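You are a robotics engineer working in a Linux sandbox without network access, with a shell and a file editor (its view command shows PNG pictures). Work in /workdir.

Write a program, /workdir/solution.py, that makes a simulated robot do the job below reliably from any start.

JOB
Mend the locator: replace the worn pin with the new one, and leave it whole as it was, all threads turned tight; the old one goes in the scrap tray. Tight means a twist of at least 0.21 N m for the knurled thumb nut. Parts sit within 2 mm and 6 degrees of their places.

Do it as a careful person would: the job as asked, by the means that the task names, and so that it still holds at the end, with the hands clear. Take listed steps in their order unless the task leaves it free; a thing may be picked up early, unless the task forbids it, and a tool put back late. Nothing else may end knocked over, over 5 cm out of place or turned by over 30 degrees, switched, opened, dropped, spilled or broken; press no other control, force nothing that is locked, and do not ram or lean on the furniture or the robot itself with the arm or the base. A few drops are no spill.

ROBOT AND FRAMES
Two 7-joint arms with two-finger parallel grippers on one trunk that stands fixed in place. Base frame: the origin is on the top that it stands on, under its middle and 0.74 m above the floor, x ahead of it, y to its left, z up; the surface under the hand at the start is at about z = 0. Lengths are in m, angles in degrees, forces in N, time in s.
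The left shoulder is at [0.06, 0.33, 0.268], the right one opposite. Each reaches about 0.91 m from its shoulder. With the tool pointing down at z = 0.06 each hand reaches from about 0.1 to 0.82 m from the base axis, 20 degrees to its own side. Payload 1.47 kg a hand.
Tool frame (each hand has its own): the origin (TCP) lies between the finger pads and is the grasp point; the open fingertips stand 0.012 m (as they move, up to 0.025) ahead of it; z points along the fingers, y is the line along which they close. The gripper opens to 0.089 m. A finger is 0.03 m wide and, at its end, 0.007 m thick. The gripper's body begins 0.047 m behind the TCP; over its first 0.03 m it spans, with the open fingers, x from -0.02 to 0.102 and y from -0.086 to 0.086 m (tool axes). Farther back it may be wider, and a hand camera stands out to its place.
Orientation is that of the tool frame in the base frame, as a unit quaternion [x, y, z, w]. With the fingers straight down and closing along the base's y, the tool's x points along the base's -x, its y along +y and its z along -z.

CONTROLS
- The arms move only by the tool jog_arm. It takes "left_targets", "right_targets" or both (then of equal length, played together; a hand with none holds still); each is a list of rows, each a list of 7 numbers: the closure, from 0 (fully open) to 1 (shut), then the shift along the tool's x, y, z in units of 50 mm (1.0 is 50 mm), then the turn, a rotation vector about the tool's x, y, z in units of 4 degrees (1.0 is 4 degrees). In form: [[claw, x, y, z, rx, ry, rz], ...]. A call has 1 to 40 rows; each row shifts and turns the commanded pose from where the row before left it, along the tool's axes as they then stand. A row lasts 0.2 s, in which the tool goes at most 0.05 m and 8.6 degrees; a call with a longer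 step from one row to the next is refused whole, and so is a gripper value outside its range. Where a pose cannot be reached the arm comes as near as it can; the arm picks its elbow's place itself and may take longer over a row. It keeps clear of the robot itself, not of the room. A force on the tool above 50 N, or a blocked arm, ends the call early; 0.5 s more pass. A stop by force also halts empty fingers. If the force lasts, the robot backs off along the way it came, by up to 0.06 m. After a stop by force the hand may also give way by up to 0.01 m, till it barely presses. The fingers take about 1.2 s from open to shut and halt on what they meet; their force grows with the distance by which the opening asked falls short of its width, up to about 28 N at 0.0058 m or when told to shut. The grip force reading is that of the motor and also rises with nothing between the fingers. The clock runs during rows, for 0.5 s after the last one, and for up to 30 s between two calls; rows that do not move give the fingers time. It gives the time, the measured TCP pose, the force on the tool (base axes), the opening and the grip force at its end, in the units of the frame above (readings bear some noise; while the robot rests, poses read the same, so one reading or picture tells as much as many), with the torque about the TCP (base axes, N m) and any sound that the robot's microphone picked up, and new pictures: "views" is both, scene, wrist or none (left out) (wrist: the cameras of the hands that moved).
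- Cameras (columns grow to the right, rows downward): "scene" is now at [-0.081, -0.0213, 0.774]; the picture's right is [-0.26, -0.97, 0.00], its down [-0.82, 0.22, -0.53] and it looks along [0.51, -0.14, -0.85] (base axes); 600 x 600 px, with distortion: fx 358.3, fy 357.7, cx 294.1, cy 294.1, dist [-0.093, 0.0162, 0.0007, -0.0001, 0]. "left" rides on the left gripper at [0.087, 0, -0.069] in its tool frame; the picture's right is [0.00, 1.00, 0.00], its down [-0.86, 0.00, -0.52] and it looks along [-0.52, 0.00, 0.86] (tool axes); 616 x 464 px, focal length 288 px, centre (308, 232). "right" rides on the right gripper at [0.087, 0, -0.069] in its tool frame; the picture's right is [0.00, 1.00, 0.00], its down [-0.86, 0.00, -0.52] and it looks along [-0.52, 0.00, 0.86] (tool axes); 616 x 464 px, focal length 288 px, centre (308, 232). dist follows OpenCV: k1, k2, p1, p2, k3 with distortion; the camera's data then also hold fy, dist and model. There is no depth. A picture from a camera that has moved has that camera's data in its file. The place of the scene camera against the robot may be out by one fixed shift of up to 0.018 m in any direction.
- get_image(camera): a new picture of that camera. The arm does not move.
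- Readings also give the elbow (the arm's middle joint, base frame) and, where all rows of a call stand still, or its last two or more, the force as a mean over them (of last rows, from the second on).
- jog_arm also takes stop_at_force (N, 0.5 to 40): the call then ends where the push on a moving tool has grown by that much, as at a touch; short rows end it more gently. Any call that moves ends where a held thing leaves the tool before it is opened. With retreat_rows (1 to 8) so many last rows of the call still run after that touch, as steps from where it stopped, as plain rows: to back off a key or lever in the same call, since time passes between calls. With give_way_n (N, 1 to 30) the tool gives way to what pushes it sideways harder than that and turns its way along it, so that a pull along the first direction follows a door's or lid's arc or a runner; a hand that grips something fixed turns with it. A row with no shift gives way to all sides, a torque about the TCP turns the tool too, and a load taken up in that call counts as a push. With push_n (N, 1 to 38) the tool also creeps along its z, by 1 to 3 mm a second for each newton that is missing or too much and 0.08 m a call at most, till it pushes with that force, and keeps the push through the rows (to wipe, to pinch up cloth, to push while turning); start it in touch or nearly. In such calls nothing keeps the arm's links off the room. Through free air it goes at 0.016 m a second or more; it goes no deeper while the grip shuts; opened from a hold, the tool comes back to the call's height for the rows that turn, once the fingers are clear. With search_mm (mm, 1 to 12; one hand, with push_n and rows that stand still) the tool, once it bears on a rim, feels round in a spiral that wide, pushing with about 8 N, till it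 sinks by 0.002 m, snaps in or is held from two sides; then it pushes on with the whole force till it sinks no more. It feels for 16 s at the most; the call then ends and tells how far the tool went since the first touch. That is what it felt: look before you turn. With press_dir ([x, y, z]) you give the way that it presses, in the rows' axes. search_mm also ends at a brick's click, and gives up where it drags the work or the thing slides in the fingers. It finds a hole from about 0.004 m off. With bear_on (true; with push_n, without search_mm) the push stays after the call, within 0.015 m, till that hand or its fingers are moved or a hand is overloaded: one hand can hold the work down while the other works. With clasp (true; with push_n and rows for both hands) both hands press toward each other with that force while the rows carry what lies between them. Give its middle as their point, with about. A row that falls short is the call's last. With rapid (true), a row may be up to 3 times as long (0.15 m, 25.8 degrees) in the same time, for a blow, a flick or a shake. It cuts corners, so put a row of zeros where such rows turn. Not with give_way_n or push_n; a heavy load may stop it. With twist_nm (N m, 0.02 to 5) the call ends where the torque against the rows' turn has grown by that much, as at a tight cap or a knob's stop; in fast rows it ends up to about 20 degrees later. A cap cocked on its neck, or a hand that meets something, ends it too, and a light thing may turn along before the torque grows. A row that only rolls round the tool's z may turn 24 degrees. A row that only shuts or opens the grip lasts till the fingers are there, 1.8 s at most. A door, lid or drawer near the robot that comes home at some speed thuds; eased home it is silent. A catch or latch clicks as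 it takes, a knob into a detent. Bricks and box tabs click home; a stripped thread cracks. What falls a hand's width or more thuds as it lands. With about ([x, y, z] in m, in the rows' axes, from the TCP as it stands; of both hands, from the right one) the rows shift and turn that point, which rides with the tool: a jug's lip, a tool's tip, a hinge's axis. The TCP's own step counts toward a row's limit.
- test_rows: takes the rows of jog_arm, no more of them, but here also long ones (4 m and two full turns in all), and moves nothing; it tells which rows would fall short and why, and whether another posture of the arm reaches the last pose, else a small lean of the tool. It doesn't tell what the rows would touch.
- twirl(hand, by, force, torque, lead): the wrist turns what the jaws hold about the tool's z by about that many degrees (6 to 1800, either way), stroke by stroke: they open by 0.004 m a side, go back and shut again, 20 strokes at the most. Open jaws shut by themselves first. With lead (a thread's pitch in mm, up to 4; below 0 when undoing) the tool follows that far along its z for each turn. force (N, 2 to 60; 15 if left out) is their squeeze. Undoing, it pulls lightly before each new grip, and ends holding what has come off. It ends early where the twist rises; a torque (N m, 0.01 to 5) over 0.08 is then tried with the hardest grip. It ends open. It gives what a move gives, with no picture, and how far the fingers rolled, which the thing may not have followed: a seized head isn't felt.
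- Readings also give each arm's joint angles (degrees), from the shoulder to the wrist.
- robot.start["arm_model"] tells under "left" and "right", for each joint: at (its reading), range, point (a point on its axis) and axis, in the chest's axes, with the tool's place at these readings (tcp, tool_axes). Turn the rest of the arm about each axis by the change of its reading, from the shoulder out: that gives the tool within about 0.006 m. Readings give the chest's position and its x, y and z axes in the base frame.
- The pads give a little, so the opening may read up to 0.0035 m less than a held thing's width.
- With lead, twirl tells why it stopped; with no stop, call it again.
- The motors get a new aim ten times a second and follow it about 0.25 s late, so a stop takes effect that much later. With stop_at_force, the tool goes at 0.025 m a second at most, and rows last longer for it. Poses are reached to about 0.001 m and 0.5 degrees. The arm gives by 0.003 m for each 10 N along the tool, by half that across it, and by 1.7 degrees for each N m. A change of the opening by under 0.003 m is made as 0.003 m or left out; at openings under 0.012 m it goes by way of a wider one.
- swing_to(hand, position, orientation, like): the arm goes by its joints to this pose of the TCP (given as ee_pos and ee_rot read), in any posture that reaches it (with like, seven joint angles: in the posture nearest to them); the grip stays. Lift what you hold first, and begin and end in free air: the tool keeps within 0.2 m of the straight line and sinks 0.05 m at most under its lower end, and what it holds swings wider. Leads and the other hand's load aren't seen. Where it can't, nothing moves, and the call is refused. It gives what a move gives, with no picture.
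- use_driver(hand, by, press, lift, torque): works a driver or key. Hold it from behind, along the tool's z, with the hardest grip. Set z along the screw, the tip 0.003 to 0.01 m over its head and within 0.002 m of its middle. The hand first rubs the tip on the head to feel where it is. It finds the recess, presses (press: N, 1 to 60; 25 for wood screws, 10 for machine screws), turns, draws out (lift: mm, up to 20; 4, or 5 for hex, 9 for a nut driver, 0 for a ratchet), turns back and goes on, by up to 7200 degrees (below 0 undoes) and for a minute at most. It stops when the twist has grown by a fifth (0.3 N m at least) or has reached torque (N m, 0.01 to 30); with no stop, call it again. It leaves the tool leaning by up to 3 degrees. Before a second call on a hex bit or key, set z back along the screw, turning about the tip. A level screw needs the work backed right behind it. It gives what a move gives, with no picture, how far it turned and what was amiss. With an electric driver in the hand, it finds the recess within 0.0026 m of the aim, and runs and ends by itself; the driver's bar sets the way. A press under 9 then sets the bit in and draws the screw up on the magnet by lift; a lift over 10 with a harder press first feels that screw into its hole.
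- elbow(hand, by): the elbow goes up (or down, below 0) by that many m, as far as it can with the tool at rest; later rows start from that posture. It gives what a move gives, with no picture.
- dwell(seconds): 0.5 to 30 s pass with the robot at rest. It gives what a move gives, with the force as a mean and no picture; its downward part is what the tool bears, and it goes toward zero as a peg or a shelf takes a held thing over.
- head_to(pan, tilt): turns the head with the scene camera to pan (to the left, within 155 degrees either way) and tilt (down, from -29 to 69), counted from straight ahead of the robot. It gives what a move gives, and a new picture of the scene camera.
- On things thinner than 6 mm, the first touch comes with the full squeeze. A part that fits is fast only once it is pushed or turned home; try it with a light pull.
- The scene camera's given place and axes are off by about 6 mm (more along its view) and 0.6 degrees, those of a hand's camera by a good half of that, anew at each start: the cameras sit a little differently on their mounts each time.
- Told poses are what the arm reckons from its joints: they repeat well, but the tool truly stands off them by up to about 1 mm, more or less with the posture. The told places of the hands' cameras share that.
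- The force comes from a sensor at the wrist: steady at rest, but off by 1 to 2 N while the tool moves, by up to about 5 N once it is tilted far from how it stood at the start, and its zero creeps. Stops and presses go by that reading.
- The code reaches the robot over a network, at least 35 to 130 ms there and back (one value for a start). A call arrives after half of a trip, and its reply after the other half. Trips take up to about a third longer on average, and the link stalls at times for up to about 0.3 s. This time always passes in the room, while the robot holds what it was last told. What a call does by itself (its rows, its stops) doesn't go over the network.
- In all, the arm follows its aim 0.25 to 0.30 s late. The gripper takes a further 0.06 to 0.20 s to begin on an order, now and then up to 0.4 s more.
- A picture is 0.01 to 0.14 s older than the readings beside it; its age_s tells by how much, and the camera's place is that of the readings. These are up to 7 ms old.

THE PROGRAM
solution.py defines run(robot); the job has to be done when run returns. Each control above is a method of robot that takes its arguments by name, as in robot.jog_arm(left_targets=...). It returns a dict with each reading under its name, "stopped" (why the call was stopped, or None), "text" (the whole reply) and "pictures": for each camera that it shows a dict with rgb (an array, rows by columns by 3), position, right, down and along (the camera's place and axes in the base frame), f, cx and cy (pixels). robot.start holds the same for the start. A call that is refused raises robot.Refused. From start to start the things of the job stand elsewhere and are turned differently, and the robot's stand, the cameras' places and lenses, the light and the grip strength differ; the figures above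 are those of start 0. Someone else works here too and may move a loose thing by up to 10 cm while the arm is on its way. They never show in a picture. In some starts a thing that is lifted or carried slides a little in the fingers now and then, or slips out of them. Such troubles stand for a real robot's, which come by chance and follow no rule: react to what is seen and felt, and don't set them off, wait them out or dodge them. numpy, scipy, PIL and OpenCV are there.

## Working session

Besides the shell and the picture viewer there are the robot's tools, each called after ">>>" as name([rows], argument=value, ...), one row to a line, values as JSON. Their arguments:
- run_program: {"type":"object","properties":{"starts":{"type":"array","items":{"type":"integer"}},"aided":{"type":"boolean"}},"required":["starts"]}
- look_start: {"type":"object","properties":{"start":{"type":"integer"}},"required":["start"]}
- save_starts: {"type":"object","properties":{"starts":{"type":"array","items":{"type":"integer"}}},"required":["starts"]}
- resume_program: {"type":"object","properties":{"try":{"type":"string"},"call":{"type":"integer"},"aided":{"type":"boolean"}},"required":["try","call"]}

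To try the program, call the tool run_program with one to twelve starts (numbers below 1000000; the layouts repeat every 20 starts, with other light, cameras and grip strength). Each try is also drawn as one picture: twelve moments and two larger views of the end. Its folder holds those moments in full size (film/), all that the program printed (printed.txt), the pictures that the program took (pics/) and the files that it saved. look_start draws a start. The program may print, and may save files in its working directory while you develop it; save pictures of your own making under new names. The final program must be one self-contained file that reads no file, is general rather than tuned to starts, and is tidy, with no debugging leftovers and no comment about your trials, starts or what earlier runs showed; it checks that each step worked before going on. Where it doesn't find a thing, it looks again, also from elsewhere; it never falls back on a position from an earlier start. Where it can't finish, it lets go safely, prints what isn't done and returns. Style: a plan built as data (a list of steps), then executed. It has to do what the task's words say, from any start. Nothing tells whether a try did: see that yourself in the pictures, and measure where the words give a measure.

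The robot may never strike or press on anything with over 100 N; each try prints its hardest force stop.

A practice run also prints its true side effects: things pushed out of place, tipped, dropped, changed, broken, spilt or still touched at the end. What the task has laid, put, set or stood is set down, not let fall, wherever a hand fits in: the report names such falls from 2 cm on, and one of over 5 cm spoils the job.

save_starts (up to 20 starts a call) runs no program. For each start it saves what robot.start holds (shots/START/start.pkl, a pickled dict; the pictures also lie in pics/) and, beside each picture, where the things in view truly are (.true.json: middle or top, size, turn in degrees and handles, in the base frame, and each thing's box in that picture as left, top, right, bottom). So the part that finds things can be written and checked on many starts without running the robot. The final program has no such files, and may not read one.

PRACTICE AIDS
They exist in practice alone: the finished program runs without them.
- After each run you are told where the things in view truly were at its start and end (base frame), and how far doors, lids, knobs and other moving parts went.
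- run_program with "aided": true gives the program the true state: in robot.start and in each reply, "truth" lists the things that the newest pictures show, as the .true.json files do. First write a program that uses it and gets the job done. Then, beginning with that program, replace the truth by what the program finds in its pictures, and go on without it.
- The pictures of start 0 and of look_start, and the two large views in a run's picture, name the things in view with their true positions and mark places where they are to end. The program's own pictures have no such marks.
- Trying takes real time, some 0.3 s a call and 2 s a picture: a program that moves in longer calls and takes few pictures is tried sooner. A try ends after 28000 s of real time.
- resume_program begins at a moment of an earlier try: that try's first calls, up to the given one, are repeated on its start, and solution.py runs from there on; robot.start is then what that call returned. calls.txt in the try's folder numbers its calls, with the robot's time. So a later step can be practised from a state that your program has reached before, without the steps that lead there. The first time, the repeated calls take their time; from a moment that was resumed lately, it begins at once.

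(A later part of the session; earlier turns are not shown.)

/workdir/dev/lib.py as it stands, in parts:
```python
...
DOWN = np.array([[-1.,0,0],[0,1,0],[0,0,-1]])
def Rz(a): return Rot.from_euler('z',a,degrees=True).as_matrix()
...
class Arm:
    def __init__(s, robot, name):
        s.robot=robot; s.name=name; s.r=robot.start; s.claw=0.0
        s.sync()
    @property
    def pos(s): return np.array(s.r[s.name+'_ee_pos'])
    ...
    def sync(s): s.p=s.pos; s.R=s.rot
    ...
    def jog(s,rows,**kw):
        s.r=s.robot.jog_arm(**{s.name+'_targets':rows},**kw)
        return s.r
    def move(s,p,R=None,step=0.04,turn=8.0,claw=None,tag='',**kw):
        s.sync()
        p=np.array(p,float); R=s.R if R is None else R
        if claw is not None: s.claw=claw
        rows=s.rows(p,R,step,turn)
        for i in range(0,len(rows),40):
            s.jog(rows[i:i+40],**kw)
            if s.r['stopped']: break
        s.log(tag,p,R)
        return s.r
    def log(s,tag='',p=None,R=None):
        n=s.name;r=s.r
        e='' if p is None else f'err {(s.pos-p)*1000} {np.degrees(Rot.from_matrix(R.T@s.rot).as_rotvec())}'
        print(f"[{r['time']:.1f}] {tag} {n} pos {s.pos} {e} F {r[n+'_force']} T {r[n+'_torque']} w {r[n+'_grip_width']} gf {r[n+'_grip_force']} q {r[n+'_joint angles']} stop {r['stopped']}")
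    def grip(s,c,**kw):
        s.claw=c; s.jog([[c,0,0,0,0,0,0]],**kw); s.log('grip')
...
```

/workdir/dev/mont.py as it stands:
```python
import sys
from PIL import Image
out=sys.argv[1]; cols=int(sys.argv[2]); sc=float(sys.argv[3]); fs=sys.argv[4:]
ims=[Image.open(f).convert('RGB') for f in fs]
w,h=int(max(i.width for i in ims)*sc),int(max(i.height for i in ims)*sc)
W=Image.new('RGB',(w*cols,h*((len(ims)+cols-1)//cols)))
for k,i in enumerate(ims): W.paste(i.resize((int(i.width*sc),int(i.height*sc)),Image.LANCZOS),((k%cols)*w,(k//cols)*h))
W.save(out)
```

```bash
cd /workdir/runs/003_start0; grep -v -E '^(right_|chest|head|\[.stopped|left_elbow)' printed.txt | cut -c1-260; ls pics | grep png | tr '\n' ' '
```

```text
[2.0]  right pos [ 0.25   -0.4203  0.3498] err [ 0.  -0.3 -0.2] [-0.2292 -0.1146  0.    ] F [0.3, 0.0, 0.1] T [0.0, 0.05, 0.0] w 0.0888 gf 0.0 q [51.0, -73.4, -29.6, 133.3, -31.0, 114.1, -152.1] stop None
[3.6]  left pos [0.3592 0.2802 0.2999] err [-0.8  0.2 -0.1] [0.2292 0.     0.    ] F [0.2, 0.0, -0.5] T [0.01, 0.03, -0.01] w 0.0888 gf 0.1 q [30.9, -36.5, -16.2, 136.0, -9.5, 79.5, -160.5] stop None
[5.8]  left pos [0.361  0.2807 0.0407] err [1.  0.7 0.7] [0.     0.1146 0.    ] F [-0.1, -0.3, 0.1] T [0.04, -0.04, 0.01] w 0.0888 gf 0.1 q [34.1, -8.1, -26.7, 162.2, -8.5, 25.4, -164.6] stop None
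[6.6] grip left pos [0.3608 0.2806 0.0406]  F [-0.3, -0.1, 0.2] T [0.03, -0.04, 0.0] w 0.0888 gf 0.1 q [34.1, -8.2, -26.7, 162.4, -8.7, 25.2, -164.5] stop None
[10.4] touch left pos [0.3603 0.2805 0.0122] err [0.3 0.5 7.2] [0. 0. 0.] F [0.3, -0.1, 0.5] T [-0.02, 0.01, 0.01] w 0.0888 gf 0.6 q [36.2, -0.6, -27.1, 162.7, -0.9, 17.8, -170.1] stop stopped in row 16 (left hand): the force on the tool changed by as much as 
[11.2]  left pos [0.3602 0.28   0.0322] err [0.2 0.  0.2] [ 0.     -0.1146  0.    ] F [-0.1, 0.0, -0.5] T [0.01, -0.03, 0.0] w 0.0888 gf 0.0 q [34.8, -6.1, -27.0, 162.7, -7.2, 22.8, -165.5] stop None
[12.6] grip left pos [0.3601 0.2797 0.0322]  F [-0.2, -0.2, -0.5] T [0.04, -0.02, 0.0] w 0.0621 gf 0.1 q [34.8, -6.1, -27.0, 162.6, -7.1, 22.9, -165.5] stop None
[14.8] touch left pos [0.3601 0.2804 0.0208] err [ 0.1  0.4 15.8] [0. 0. 0.] F [0.2, 0.0, 0.3] T [0.01, 0.0, 0.0] w 0.0621 gf 0.0 q [35.7, -3.0, -27.3, 162.8, -4.1, 19.9, -167.7] stop stopped in row 8 (left hand): the force on the tool changed by as much as wa
[15.8]  left pos [0.3596 0.2793 0.0316] err [-0.4 -0.7 -0.4] [ 0.     -0.1146  0.    ] F [0.0, -0.3, -0.1] T [0.04, -0.01, -0.01] w 0.0621 gf 0.0 q [34.8, -6.1, -26.9, 162.8, -7.1, 22.7, -165.4] stop None
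[17.0] grip left pos [0.3604 0.28   0.0316]  F [0.1, -0.2, -0.2] T [0.04, 0.01, -0.01] w 0.0488 gf 0.1 q [34.8, -5.9, -27.0, 162.7, -7.0, 22.7, -165.7] stop None
[18.8] touch left pos [0.3598 0.2802 0.0232] err [-0.2  0.2 18.2] [0. 0. 0.] F [-0.5, -0.2, 0.2] T [0.03, -0.07, 0.0] w 0.0488 gf 0.1 q [35.4, -3.8, -27.2, 162.8, -4.9, 20.5, -167.1] stop stopped in row 6 (left hand): the force on the tool changed by as much a
[19.6]  left pos [0.3607 0.2798 0.0317] err [ 0.7 -0.2 -0.3] [ 0.     -0.1146  0.1146] F [-0.3, -0.3, -0.4] T [0.05, -0.05, 0.0] w 0.0488 gf 0.1 q [34.8, -6.0, -26.9, 162.6, -7.0, 22.7, -165.7] stop None
[20.9] grip left pos [0.3607 0.2798 0.0317]  F [-0.1, -0.4, -0.5] T [0.06, -0.01, 0.0] w 0.0361 gf 0.1 q [34.8, -5.9, -26.9, 162.6, -6.9, 22.7, -165.7] stop None
[22.7] touch left pos [0.3601 0.2795 0.0246] err [ 0.1 -0.5 19.6] [ 0.     -0.1146  0.1146] F [-0.3, -0.1, 0.6] T [0.02, -0.06, -0.01] w 0.0361 gf 0.1 q [35.4, -4.1, -27.1, 162.8, -5.2, 20.9, -166.8] stop stopped in row 6 (left hand): the force on the tool cha
[23.6]  left pos [0.3601 0.28   0.0326] err [0.1 0.  0.6] [-0.1146  0.3438 -0.4584] F [-0.2, 0.1, 0.0] T [-0.01, -0.01, 0.0] w 0.0361 gf 0.0 q [34.7, -6.1, -26.8, 162.4, -7.1, 23.4, -165.1] stop None
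[25.0] grip left pos [0.3599 0.2801 0.0323]  F [-0.2, 0.0, 0.0] T [0.0, -0.03, 0.0] w 0.0269 gf 0.1 q [34.7, -6.1, -26.8, 162.4, -7.0, 23.4, -165.2] stop None
[26.8] touch left pos [0.3602 0.2802 0.0254] err [ 0.2  0.2 20.4] [-0.1146  0.2292 -0.1146] F [-0.6, 0.2, 0.6] T [0.0, -0.06, 0.0] w 0.0269 gf 0.1 q [35.2, -4.1, -27.0, 162.5, -5.3, 21.5, -166.7] stop stopped in row 6 (left hand): the force on the tool changed
[27.6]  left pos [0.3595 0.2801 0.0316] err [-0.5  0.1 -0.4] [ 0.     -0.2292 -0.1146] F [0.1, -0.4, -0.2] T [0.05, 0.02, -0.01] w 0.0269 gf 0.1 q [34.5, -6.2, -26.8, 163.0, -7.3, 22.5, -165.3] stop None
[28.6] grip left pos [0.3595 0.2801 0.0316]  F [0.2, -0.3, -0.2] T [0.05, 0.04, 0.0] w 0.0179 gf 0.1 q [34.5, -6.2, -26.8, 163.0, -7.3, 22.5, -165.3] stop None
[30.4] touch left pos [0.3603 0.2802 0.0253] err [ 0.3  0.2 20.3] [ 0.     -0.2292 -0.1146] F [-0.2, -0.3, 0.7] T [0.03, -0.07, -0.01] w 0.0179 gf 0.0 q [35.1, -4.4, -27.0, 162.9, -5.6, 20.9, -166.5] stop stopped in row 6 (left hand): the force on the tool cha
[31.2]  left pos [0.3592 0.2803 0.0322] err [-0.8  0.3  0.2] [-0.1146  0.2292  0.4584] F [0.1, -0.1, -0.2] T [0.01, 0.02, 0.01] w 0.0179 gf 0.2 q [34.6, -6.2, -26.8, 162.7, -7.2, 23.2, -165.8] stop None
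[32.4] grip left pos [0.3592 0.2803 0.0321]  F [0.1, -0.1, -0.2] T [0.02, 0.02, 0.0] w 0.0 gf 22.4 q [34.6, -6.2, -26.8, 162.7, -7.2, 23.3, -165.8] stop None
[34.2] touch left pos [0.3596 0.2797 0.0246] err [-0.4 -0.3 19.6] [-0.1146  0.2292  0.4584] F [-0.4, 0.1, 0.9] T [-0.01, -0.01, 0.0] w 0.0 gf 23.0 q [35.3, -4.0, -26.9, 162.6, -5.2, 21.3, -167.2] stop stopped in row 6 (left hand): the force on the tool changed
[35.1]  left pos [0.3604 0.2806 0.0314] err [ 0.4  0.6 -0.6] [ 0.     -0.1146 -0.4584] F [0.2, -0.2, -0.3] T [0.03, 0.04, 0.0] w 0.0 gf 22.2 q [34.5, -6.0, -26.8, 162.8, -7.0, 22.6, -165.3] stop None
[36.7] grip left pos [0.3605 0.2804 0.0322]  F [-0.2, -0.2, 0.0] T [0.03, -0.03, -0.01] w 0.0449 gf 0.1 q [34.4, -6.1, -26.7, 162.7, -7.1, 22.8, -165.2] stop None
[38.6]  left pos [0.3595 0.2798 0.2394] err [-0.5 -0.2 -0.6] [ 0.     -0.1146  0.    ] F [-0.1, 0.0, -0.1] T [0.0, -0.02, 0.0] w 0.0449 gf 0.0 q [31.5, -35.9, -18.5, 145.3, -11.5, 69.4, -159.6] stop None
[41.6]  left pos [ 0.2852 -0.0076  0.2208] err [0.2 0.4 0.8] [ 0.     -0.1146  0.    ] F [0.1, 0.3, 0.2] T [-0.04, 0.01, -0.01] w 0.0449 gf 0.0 q [48.3, -11.7, 7.6, 130.6, 1.7, 61.0, -125.1] stop None
[44.2]  left pos [ 0.2843 -0.008   0.1631] err [-0.7  0.   0.1] [-0.1146  0.      0.    ] F [0.2, 2.8, -0.9] T [0.05, -0.03, 0.02] w 0.0444 gf 0.1 q [48.2, -7.3, 8.2, 136.2, 1.2, 51.1, -124.5] stop None
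[45.1]  left pos [ 0.2844 -0.0085  0.1629] err [-0.6 -0.5 -0.1] [0.2292 0.1146 0.1146] F [-1.2, 3.0, 0.2] T [0.03, 0.03, -0.05] w 0.0444 gf 0.0 q [48.2, -7.3, 8.1, 136.3, 1.6, 50.8, -125.0] stop None
[46.5] grip left pos [ 0.2856 -0.008   0.1635]  F [-0.4, 4.3, 2.4] T [0.13, 0.01, 0.01] w 0.0281 gf 28.2 q [48.1, -7.3, 8.0, 136.1, 1.5, 51.1, -125.0] stop None
time: 98.8
left_ee_pos: [0.2851, -0.0078, 0.1656]
left_ee_rot: [1.0, -0.001, -0.001, 0.006]
left_force: [0.2, 0.4, 0.1]
left_mean force: [0.17, 0.38, 0.23]
left_torque: [-0.03, 0.04, -0.01]
left_grip_width: 0.0421
left_grip_force: 0.0
left_joint angles: [29.0, -8.8, 26.5, 136.6, 5.7, 50.9, 51.7]
fingers rolled: -720.0
strokes: 5
[{'name': 'knurled thumb nut', 'centre': [0.285, -0.008, 0.143], 'size': [0.028, 0.028, 0.018], 'yaw': -90.0, 'tilt': 0, 'foot_top_z': [0.134, 0.152]}, {'name': 'knurled thumb nut', 'centre': [0.285, -0.092, 0.141], 'size': [0.028, 0.028, 0.018], 'yaw': -90.0,
time: 165.0
left_ee_pos: [0.2848, -0.0079, 0.1679]
left_ee_rot: [1.0, 0.003, 0.003, 0.005]
left_force: [0.1, 0.3, 0.2]
left_mean force: [0.02, 0.31, 0.16]
left_torque: [-0.02, 0.0, 0.0]
left_grip_width: 0.0421
left_grip_force: 0.1
left_joint angles: [8.6, -12.0, 46.5, 136.4, 11.1, 51.7, 48.1]
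fingers rolled: -720.0
strokes: 6
[{'name': 'knurled thumb nut', 'centre': [0.285, -0.008, 0.146], 'size': [0.028, 0.028, 0.018], 'yaw': -92.0, 'tilt': 0, 'foot_top_z': [0.137, 0.155]}, {'name': 'knurled thumb nut', 'centre': [0.285, -0.092, 0.141], 'size': [0.028, 0.028, 0.018], 'yaw': -90.0,
time: 229.7
left_ee_pos: [0.2839, -0.0077, 0.1704]
left_ee_rot: [1.0, 0.006, 0.009, 0.007]
left_force: [0.0, -0.3, 0.4]
left_mean force: [-0.04, -0.31, 0.38]
left_torque: [0.06, 0.0, -0.01]
left_grip_width: 0.0421
left_grip_force: 0.0
left_joint angles: [10.1, -12.7, 45.3, 136.7, 10.9, 51.5, 48.7]
fingers rolled: -720.0
strokes: 6
[{'name': 'knurled thumb nut', 'centre': [0.285, -0.008, 0.148], 'size': [0.028, 0.028, 0.018], 'yaw': -94.0, 'tilt': 0, 'foot_top_z': [0.139, 0.157]}, {'name': 'knurled thumb nut', 'centre': [0.285, -0.092, 0.141], 'size': [0.028, 0.028, 0.018], 'yaw': -90.0,
time: 238.3
left_ee_pos: [0.2846, -0.0078, 0.1756]
left_ee_rot: [0.335, 0.942, -0.004, 0.013]
left_force: [-0.5, -0.2, -0.6]
left_torque: [0.02, -0.07, -0.01]
left_grip_width: 0.0281
left_grip_force: 27.8
left_joint angles: [-18.6, -29.9, 69.8, 134.9, 32.6, 59.1, 171.8]
fingers rolled: -140.0
strokes: 2
stopped: it has come off its thread and is still held
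[{'name': 'knurled thumb nut', 'centre': [0.284, -0.008, 0.154], 'size': [0.028, 0.028, 0.018], 'yaw': 46.0, 'tilt': 3, 'foot_top_z': [0.144, 0.164]}, {'name': 'knurled thumb nut', 'centre': [0.285, -0.092, 0.141], 'size': [0.028, 0.028, 0.018], 'yaw': -90.0, 
000_left.png 000_right.png 000_scene.png 005_left.png 009_left.png 012_left.png 016_left.png 020_left.png 023_left.png 027_left.png 036_left.png 036_scene.png 037_left.png 040_left.png 043_left.png 046_left.png 048_left.png 
```

View /workdir/runs/003_start0/film.png

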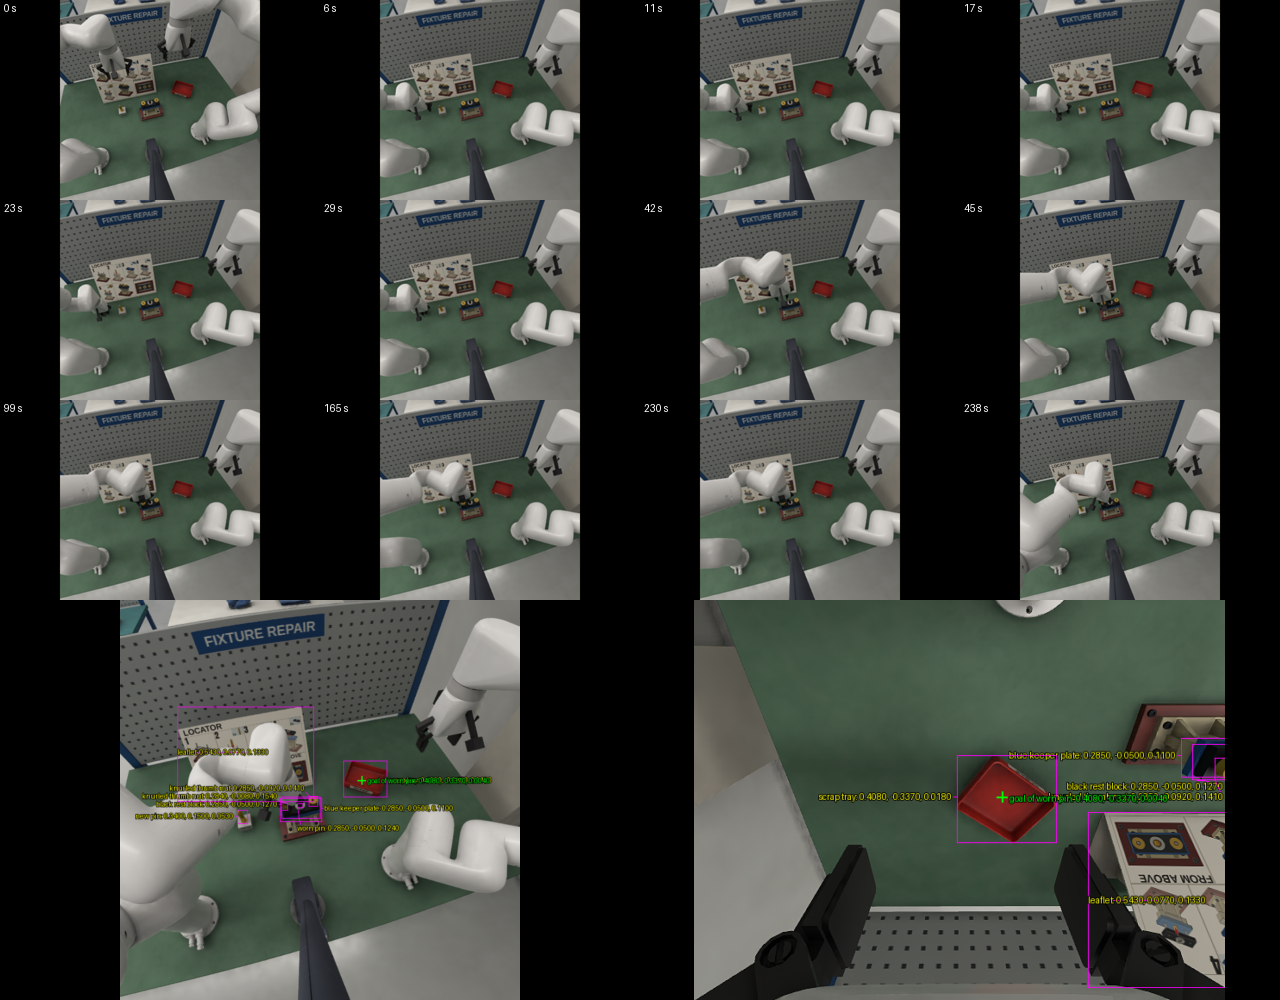

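```bash
cd /workdir/runs/003_start0/pics; python3 ../../../dev/mont.py /tmp/a.png 3 1 005_left.png 016_left.png 020_left.png 027_left.png 036_left.png 037_left.png 040_left.png 046_left.png 048_left.png; ls -la --time-style=full-iso .. /workdir/solution.py
```

```text
-rw-r--r-- 1 agent agent 3370 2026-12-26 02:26:13.506737230 +0000 /workdir/solution.py

..:
total 992
drwxr-xr-x 4 agent agent   4096 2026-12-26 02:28:12.050218861 +0000 .
drwxr-xr-x 4 agent agent   4096 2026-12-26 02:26:20.902214172 +0000 ..
-rw-r--r-- 1 agent agent    677 1970-01-01 00:00:00.000000000 +0000 calls.txt
drwxr-xr-x 2 agent agent   4096 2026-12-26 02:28:12.042218860 +0000 film
-rw-r--r-- 1 agent agent 974344 1970-01-01 00:00:00.000000000 +0000 film.png
drwxr-xr-x 2 agent agent   4096 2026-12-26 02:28:01.460766145 +0000 pics
-rw-r--r-- 1 agent agent  13014 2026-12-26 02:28:01.470218414 +0000 printed.txt
-rw-r--r-- 1 agent agent   3370 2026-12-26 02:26:20.908652594 +0000 solution.py
```

View /tmp/a.png

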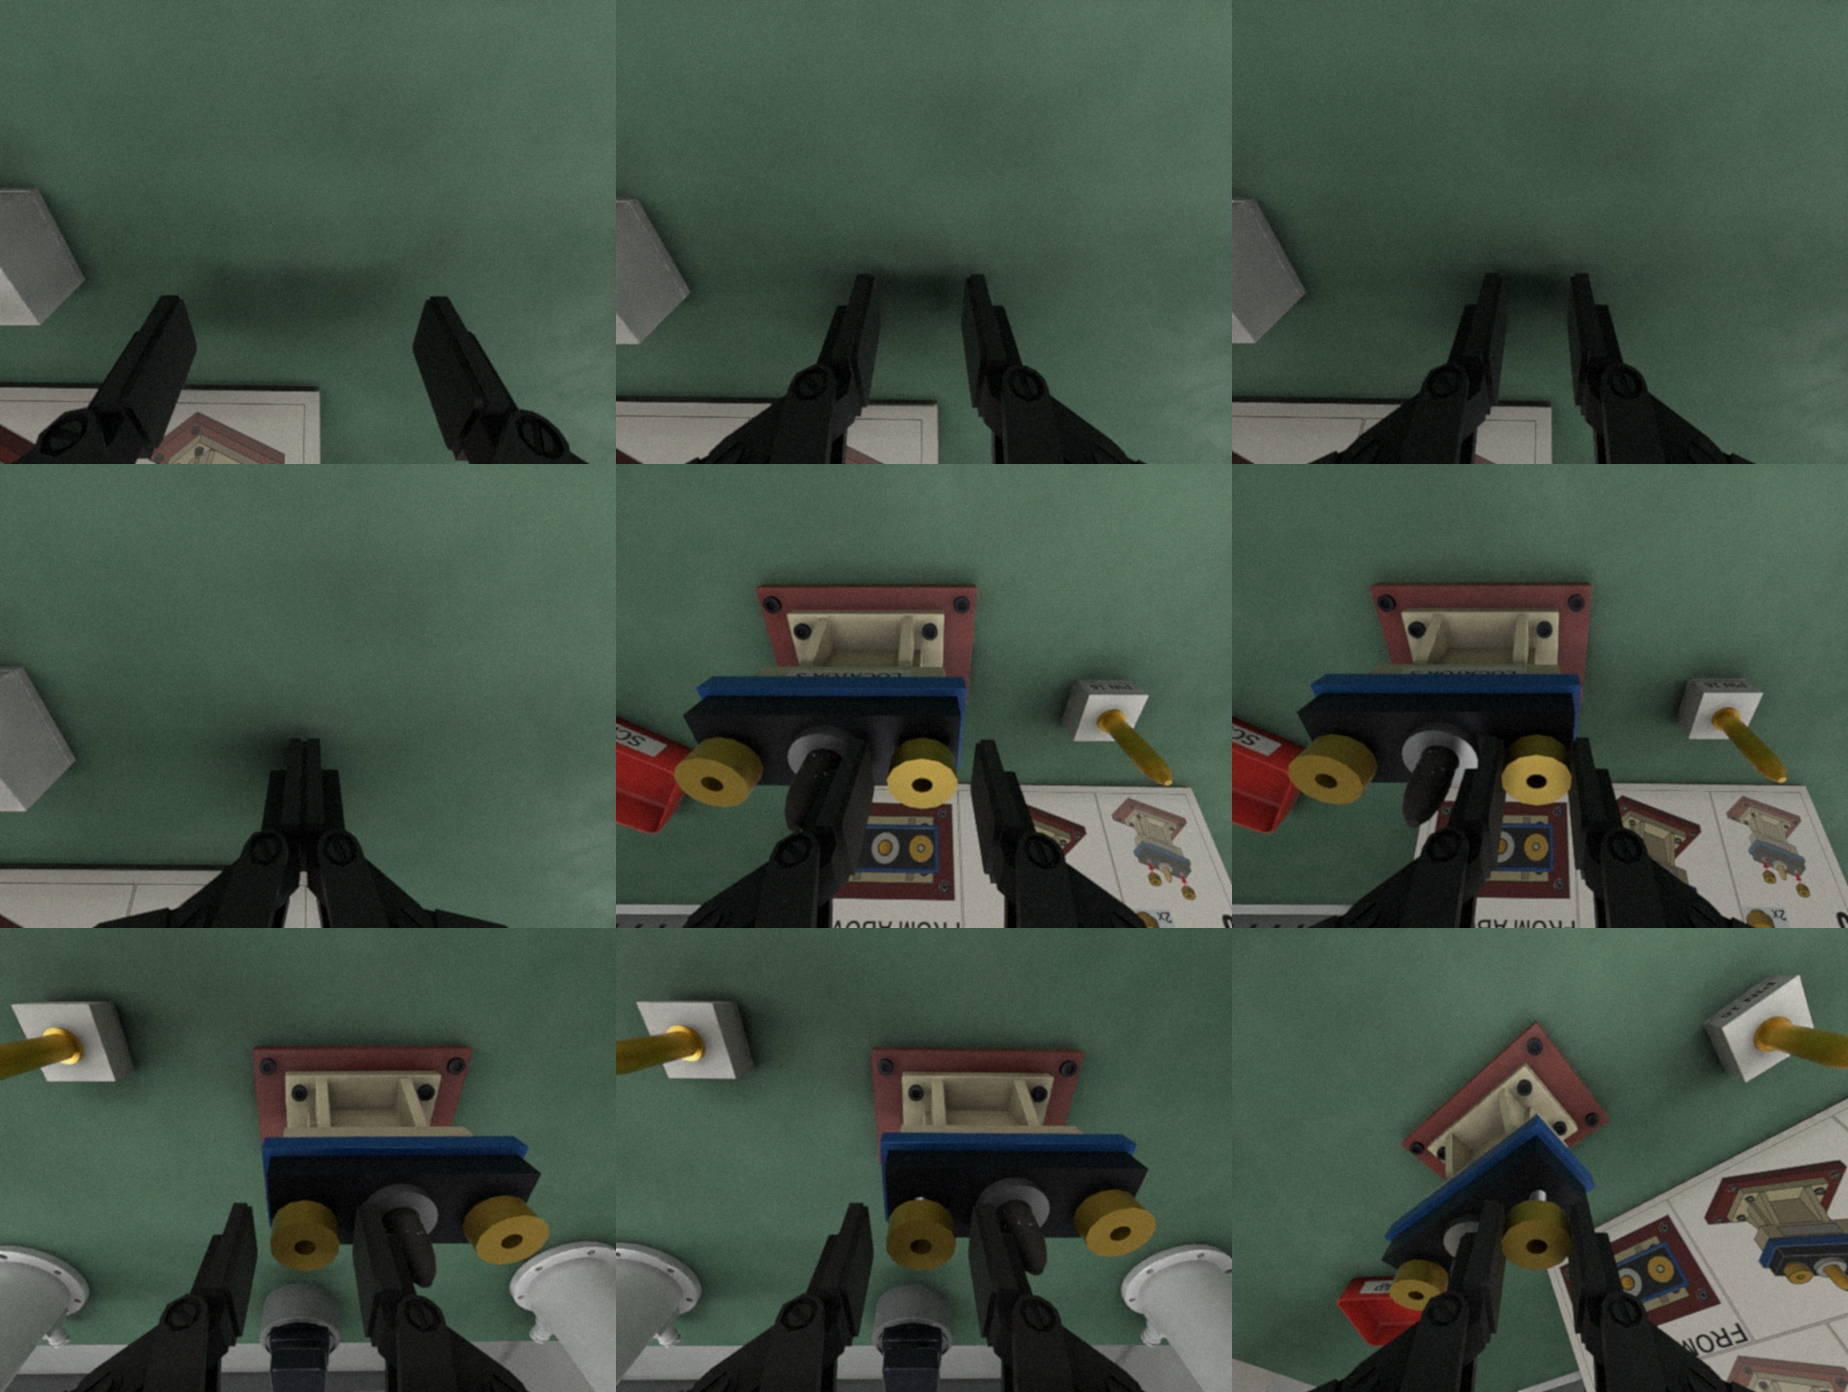

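```bash
cd /workdir; python3 - <<'E'
s=open('dev/lib.py').read()
s=s.replace("""        s.sync()
        p=np.array(p,float)""","""        p=np.array(p,float)""")
s=s.replace("""            if s.r['stopped']: break
""","""            if s.r['stopped']: break
        if s.r['stopped']: s.sync()
        else: s.p=p; s.R=R
""")
s=s.replace("""    def grip(s""","""    def roll(s,deg,lead=0.0,step=22.0,**kw):
        n=int(np.ceil(abs(deg)/step))
        dz=lead*deg/360/1000
        s.jog([[s.claw,0,0,dz/n/0.05,0,0,deg/n/4]]*n,**kw)
        if s.r['stopped']: s.sync()
        else: s.p=s.p+s.R[:,2]*dz; s.R=s.R@Rz(deg)
        s.log('roll',s.p,s.R)
    def grip(s""")
s=s.replace("e='' if p is None","p=s.p if p is None else p; R=s.R if R is None else R\n        e='' if p is None")
s=s.replace("""print(f"[{r['time']:.1f}] {tag} {n} pos {s.pos} {e} F {r[n+'_force']} T {r[n+'_torque']} w {r[n+'_grip_width']} gf {r[n+'_grip_force']} q {r[n+'_joint angles']} stop {r['stopped']}")""",
"""f=lambda v,k=1:'('+' '.join(f'{x:.{k}f}' for x in v)+')'
        print(f"[{r['time']:.0f}] {tag} {n[0]} {f(s.pos*1000)} e{f((s.pos-p)*1000)}{f(np.degrees(Rot.from_matrix(R.T@s.rot).as_rotvec()))} F{f(r[n+'_force'])} T{f(r[n+'_torque'],2)} w {r[n+'_grip_width']*1000:.1f} g {r[n+'_grip_force']} q{f(r[n+'_joint angles'],0)} {str(r['stopped'] or '')[:150]}")""")
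open('dev/lib.py','w').write(s)
E
cat > dev/e3.py <<'E'
def truth(r,name):
    return [(t['name'],t['centre'],t['yaw'],t['tilt']) for t in r.get('truth',[]) if name in t['name']]
def unscrew(A,xy,z=0.165):
    A.claw=0.61
    A.move([*xy,0.22],Rz(0)@DOWN)
    q7=A.r['right_joint angles'][6]
    A.roll(150-q7)
    A.move([*xy,z],step=0.015)
    for k in range(10):
        A.grip(1)
        A.roll(-300,1.25)
        if k>=5:
            p=A.p.copy()
            A.move(p+[0,0,0.002],tag='pull')
            if A.r['right_force'][2]>-2.5:
                print('off',k); break
            A.move(p,tag='back')
        A.grip(0.61)
        A.roll(300)
    r=A.robot.get_image(camera='right'); print(truth(r,'nut'))
    A.move(A.p+[0,0,0.03],step=0.01,tag='lift',views='wrist')
def run(robot):
    L=Arm(robot,'left');A=Arm(robot,'right')
    L.move([0.28,0.45,0.35],DOWN)
    A.move([0.285,-0.092,0.3],DOWN)
    for xy,put in (((0.285,-0.092),(0.2,0.09)),((0.285,-0.008),(0.26,0.09))):
        unscrew(A,xy)
        A.move([*xy,0.22],DOWN,turn=8)
        A.move([*put,0.22],DOWN)
        A.move([*put,0.045],DOWN)
        A.move([*put,0.025],DOWN,step=0.002,stop_at_force=3,tag='touch')
        A.grip(0.55,views='wrist')
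        A.move([*put,0.08],DOWN,views='wrist')
        A.move([*put,0.24],DOWN)
    A.move([0.285,-0.05,0.21],DOWN,claw=0,views='wrist')
E
cat dev/lib.py dev/e3.py > solution.py
```

```text
(no output)
```

>>> run_program(starts=[0], aided=true)

```text
start 0: the program ran to its end; ended at 174 s after 85 calls; force stops 0; side effects: none; picture: runs/004_start0/film.png
truly, at the start (base frame, m): new pin middle [0.34, 0.15, 0.053], turned -90.0 degrees; blue keeper plate middle [0.285, -0.05, 0.11], turned -90.0 degrees; black rest block middle [0.285, -0.05, 0.127], turned -90.0 degrees; knurled thumb nut middle [0.285, -0.008, 0.141], turned -90.0 degrees; knurled thumb nut middle [0.285, -0.092, 0.141], turned -90.0 degrees; worn pin middle [0.285, -0.05, 0.124], turned -90.0 degrees; loc scrap top [0.408, -0.337, 0.004], turned -126.0 degrees; leaflet middle [0.543, 0.077, 0.133], turned -91.0 degrees; scrap tray middle [0.408, -0.337, 0.018], turned -126.0 degrees
truly, at the end (base frame, m): new pin middle [0.34, 0.15, 0.053], turned -90.0 degrees; blue keeper plate middle [0.285, -0.05, 0.11], turned -90.0 degrees; black rest block middle [0.285, -0.05, 0.127], turned -90.0 degrees; knurled thumb nut middle [0.285, -0.008, 0.147], turned -84.0 degrees; knurled thumb nut middle [0.2, 0.09, 0.009], turned 113.0 degrees; worn pin middle [0.285, -0.05, 0.124], turned -90.0 degrees; loc scrap top [0.408, -0.337, 0.004], turned -126.0 degrees; leaflet middle [0.543, 0.077, 0.133], turned -91.0 degrees; scrap tray middle [0.408, -0.337, 0.018], turned -126.0 degrees
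 0.2 0.3) F(0.2 0.0 -0.3) T(0.00 0.03 0.00) w 34.7 g 0.0 q(35 -11 20 138 5 53 144) 
[147] grip r (285.2 -7.7 171.0) e(0.2 0.3 1.8)(-0.1 0.2 0.1) F(2.0 0.0 -0.3) T(-0.01 -0.05 -0.01) w 25.5 g 27.7 q(35 -11 19 138 4 53 144) 
[150] roll r (285.1 -8.1 171.9) e(0.1 -0.1 1.7)(0.1 -0.2 -0.0) F(3.4 0.8 -0.5) T(0.04 -0.03 -0.02) w 26.0 g 28.0 q(62 -11 -7 138 -2 52 -152) 
[152] grip r (284.2 -7.8 172.9) e(-0.8 0.2 2.7)(0.1 -0.2 -0.0) F(0.0 0.3 0.0) T(-0.05 -0.01 0.00) w 35.2 g 0.1 q(62 -11 -7 138 -2 53 -151) 
[155] roll r (284.3 -7.9 172.4) e(-0.7 0.1 2.2)(0.0 0.2 0.5) F(0.2 0.4 -0.4) T(-0.05 0.03 0.00) w 35.2 g 0.0 q(34 -11 20 138 5 53 144) 
[157] grip r (285.3 -7.9 172.4) e(0.3 0.1 2.2)(0.1 0.2 -0.1) F(2.9 0.5 -0.2) T(-0.06 0.02 -0.02) w 27.6 g 28.4 q(34 -11 20 138 5 53 143) 
[160] roll r (285.1 -8.0 173.5) e(0.1 0.0 2.3)(0.3 -0.1 -0.1) F(3.7 0.2 -0.2) T(0.07 -0.09 -0.04) w 27.6 g 27.8 q(61 -11 -6 138 -2 53 -152) 
[161] pull r (285.1 -8.0 173.5) e(0.1 0.0 0.3)(0.3 -0.1 -0.1) F(4.6 1.2 -2.4) T(0.10 -0.10 -0.03) w 27.6 g 27.7 q(61 -11 -6 138 -2 53 -152) 
off 5
[('knurled thumb nut', [0.285, -0.008, 0.147], -99.0, 0), ('knurled thumb nut', [0.2, 0.09, 0.009], 113.0, 0)]
[162] lift r (283.6 -7.5 206.9) e(-1.4 0.5 3.7)(0.0 -0.1 -0.0) F(0.3 0.5 0.5) T(-0.09 0.04 -0.01) w 0.0 g 21.5 q(65 -14 -9 135 -3 59 -151) stopped in row 3 (right hand): the held thing left the tool; the commanded pose is now the measured one
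[164]  r (284.7 -7.4 219.9) e(-0.3 0.6 -0.1)(0.1 -0.1 0.2) F(0.2 0.0 -0.5) T(-0.01 0.02 0.01) w 0.0 g 21.7 q(61 -14 -6 133 -2 61 -123) 
[165]  r (260.0 90.4 219.6) e(0.0 0.4 -0.4)(0.3 0.0 0.1) F(0.6 0.2 -0.3) T(-0.04 0.09 0.00) w 0.0 g 20.9 q(65 0 0 118 -0 62 -115) 
[166]  r (260.8 90.2 45.3) e(0.8 0.2 0.3)(0.1 0.0 0.2) F(0.6 0.5 -0.2) T(-0.06 0.09 0.00) w 0.0 g 20.9 q(66 17 -1 129 0 34 -116) 
[169] touch r (260.1 89.9 25.0) e(0.1 -0.1 0.0)(0.1 -0.1 0.1) F(0.1 0.1 -0.4) T(-0.02 0.00 0.00) w 0.0 g 20.7 q(66 20 -1 130 0 31 -116) 
[170] grip r (260.1 89.9 24.8) e(0.1 -0.1 -0.2)(0.1 -0.1 0.1) F(0.3 0.2 -0.3) T(-0.04 0.04 0.01) w 40.0 g 0.0 q(66 20 -1 130 0 31 -116) 
[171]  r (260.2 89.6 79.9) e(0.2 -0.4 -0.1)(0.1 -0.1 0.1) F(0.1 -0.2 0.0) T(0.00 0.01 0.00) w 40.0 g 0.1 q(65 12 -0 129 -0 39 -115) 
[173]  r (259.7 89.6 240.0) e(-0.3 -0.4 0.0)(0.0 -0.1 0.1) F(-0.1 -0.2 -0.3) T(0.02 -0.01 0.00) w 40.0 g 0.0 q(63 -1 2 116 -0 65 -115) 
[174]  r (284.9 -50.7 209.9) e(-0.1 -0.7 -0.1)(-0.2 -0.1 0.0) F(0.4 0.0 -0.1) T(-0.02 0.05 0.00) w 88.8 g 0.1 q(60 -21 -8 141 -3 60 -126)
```

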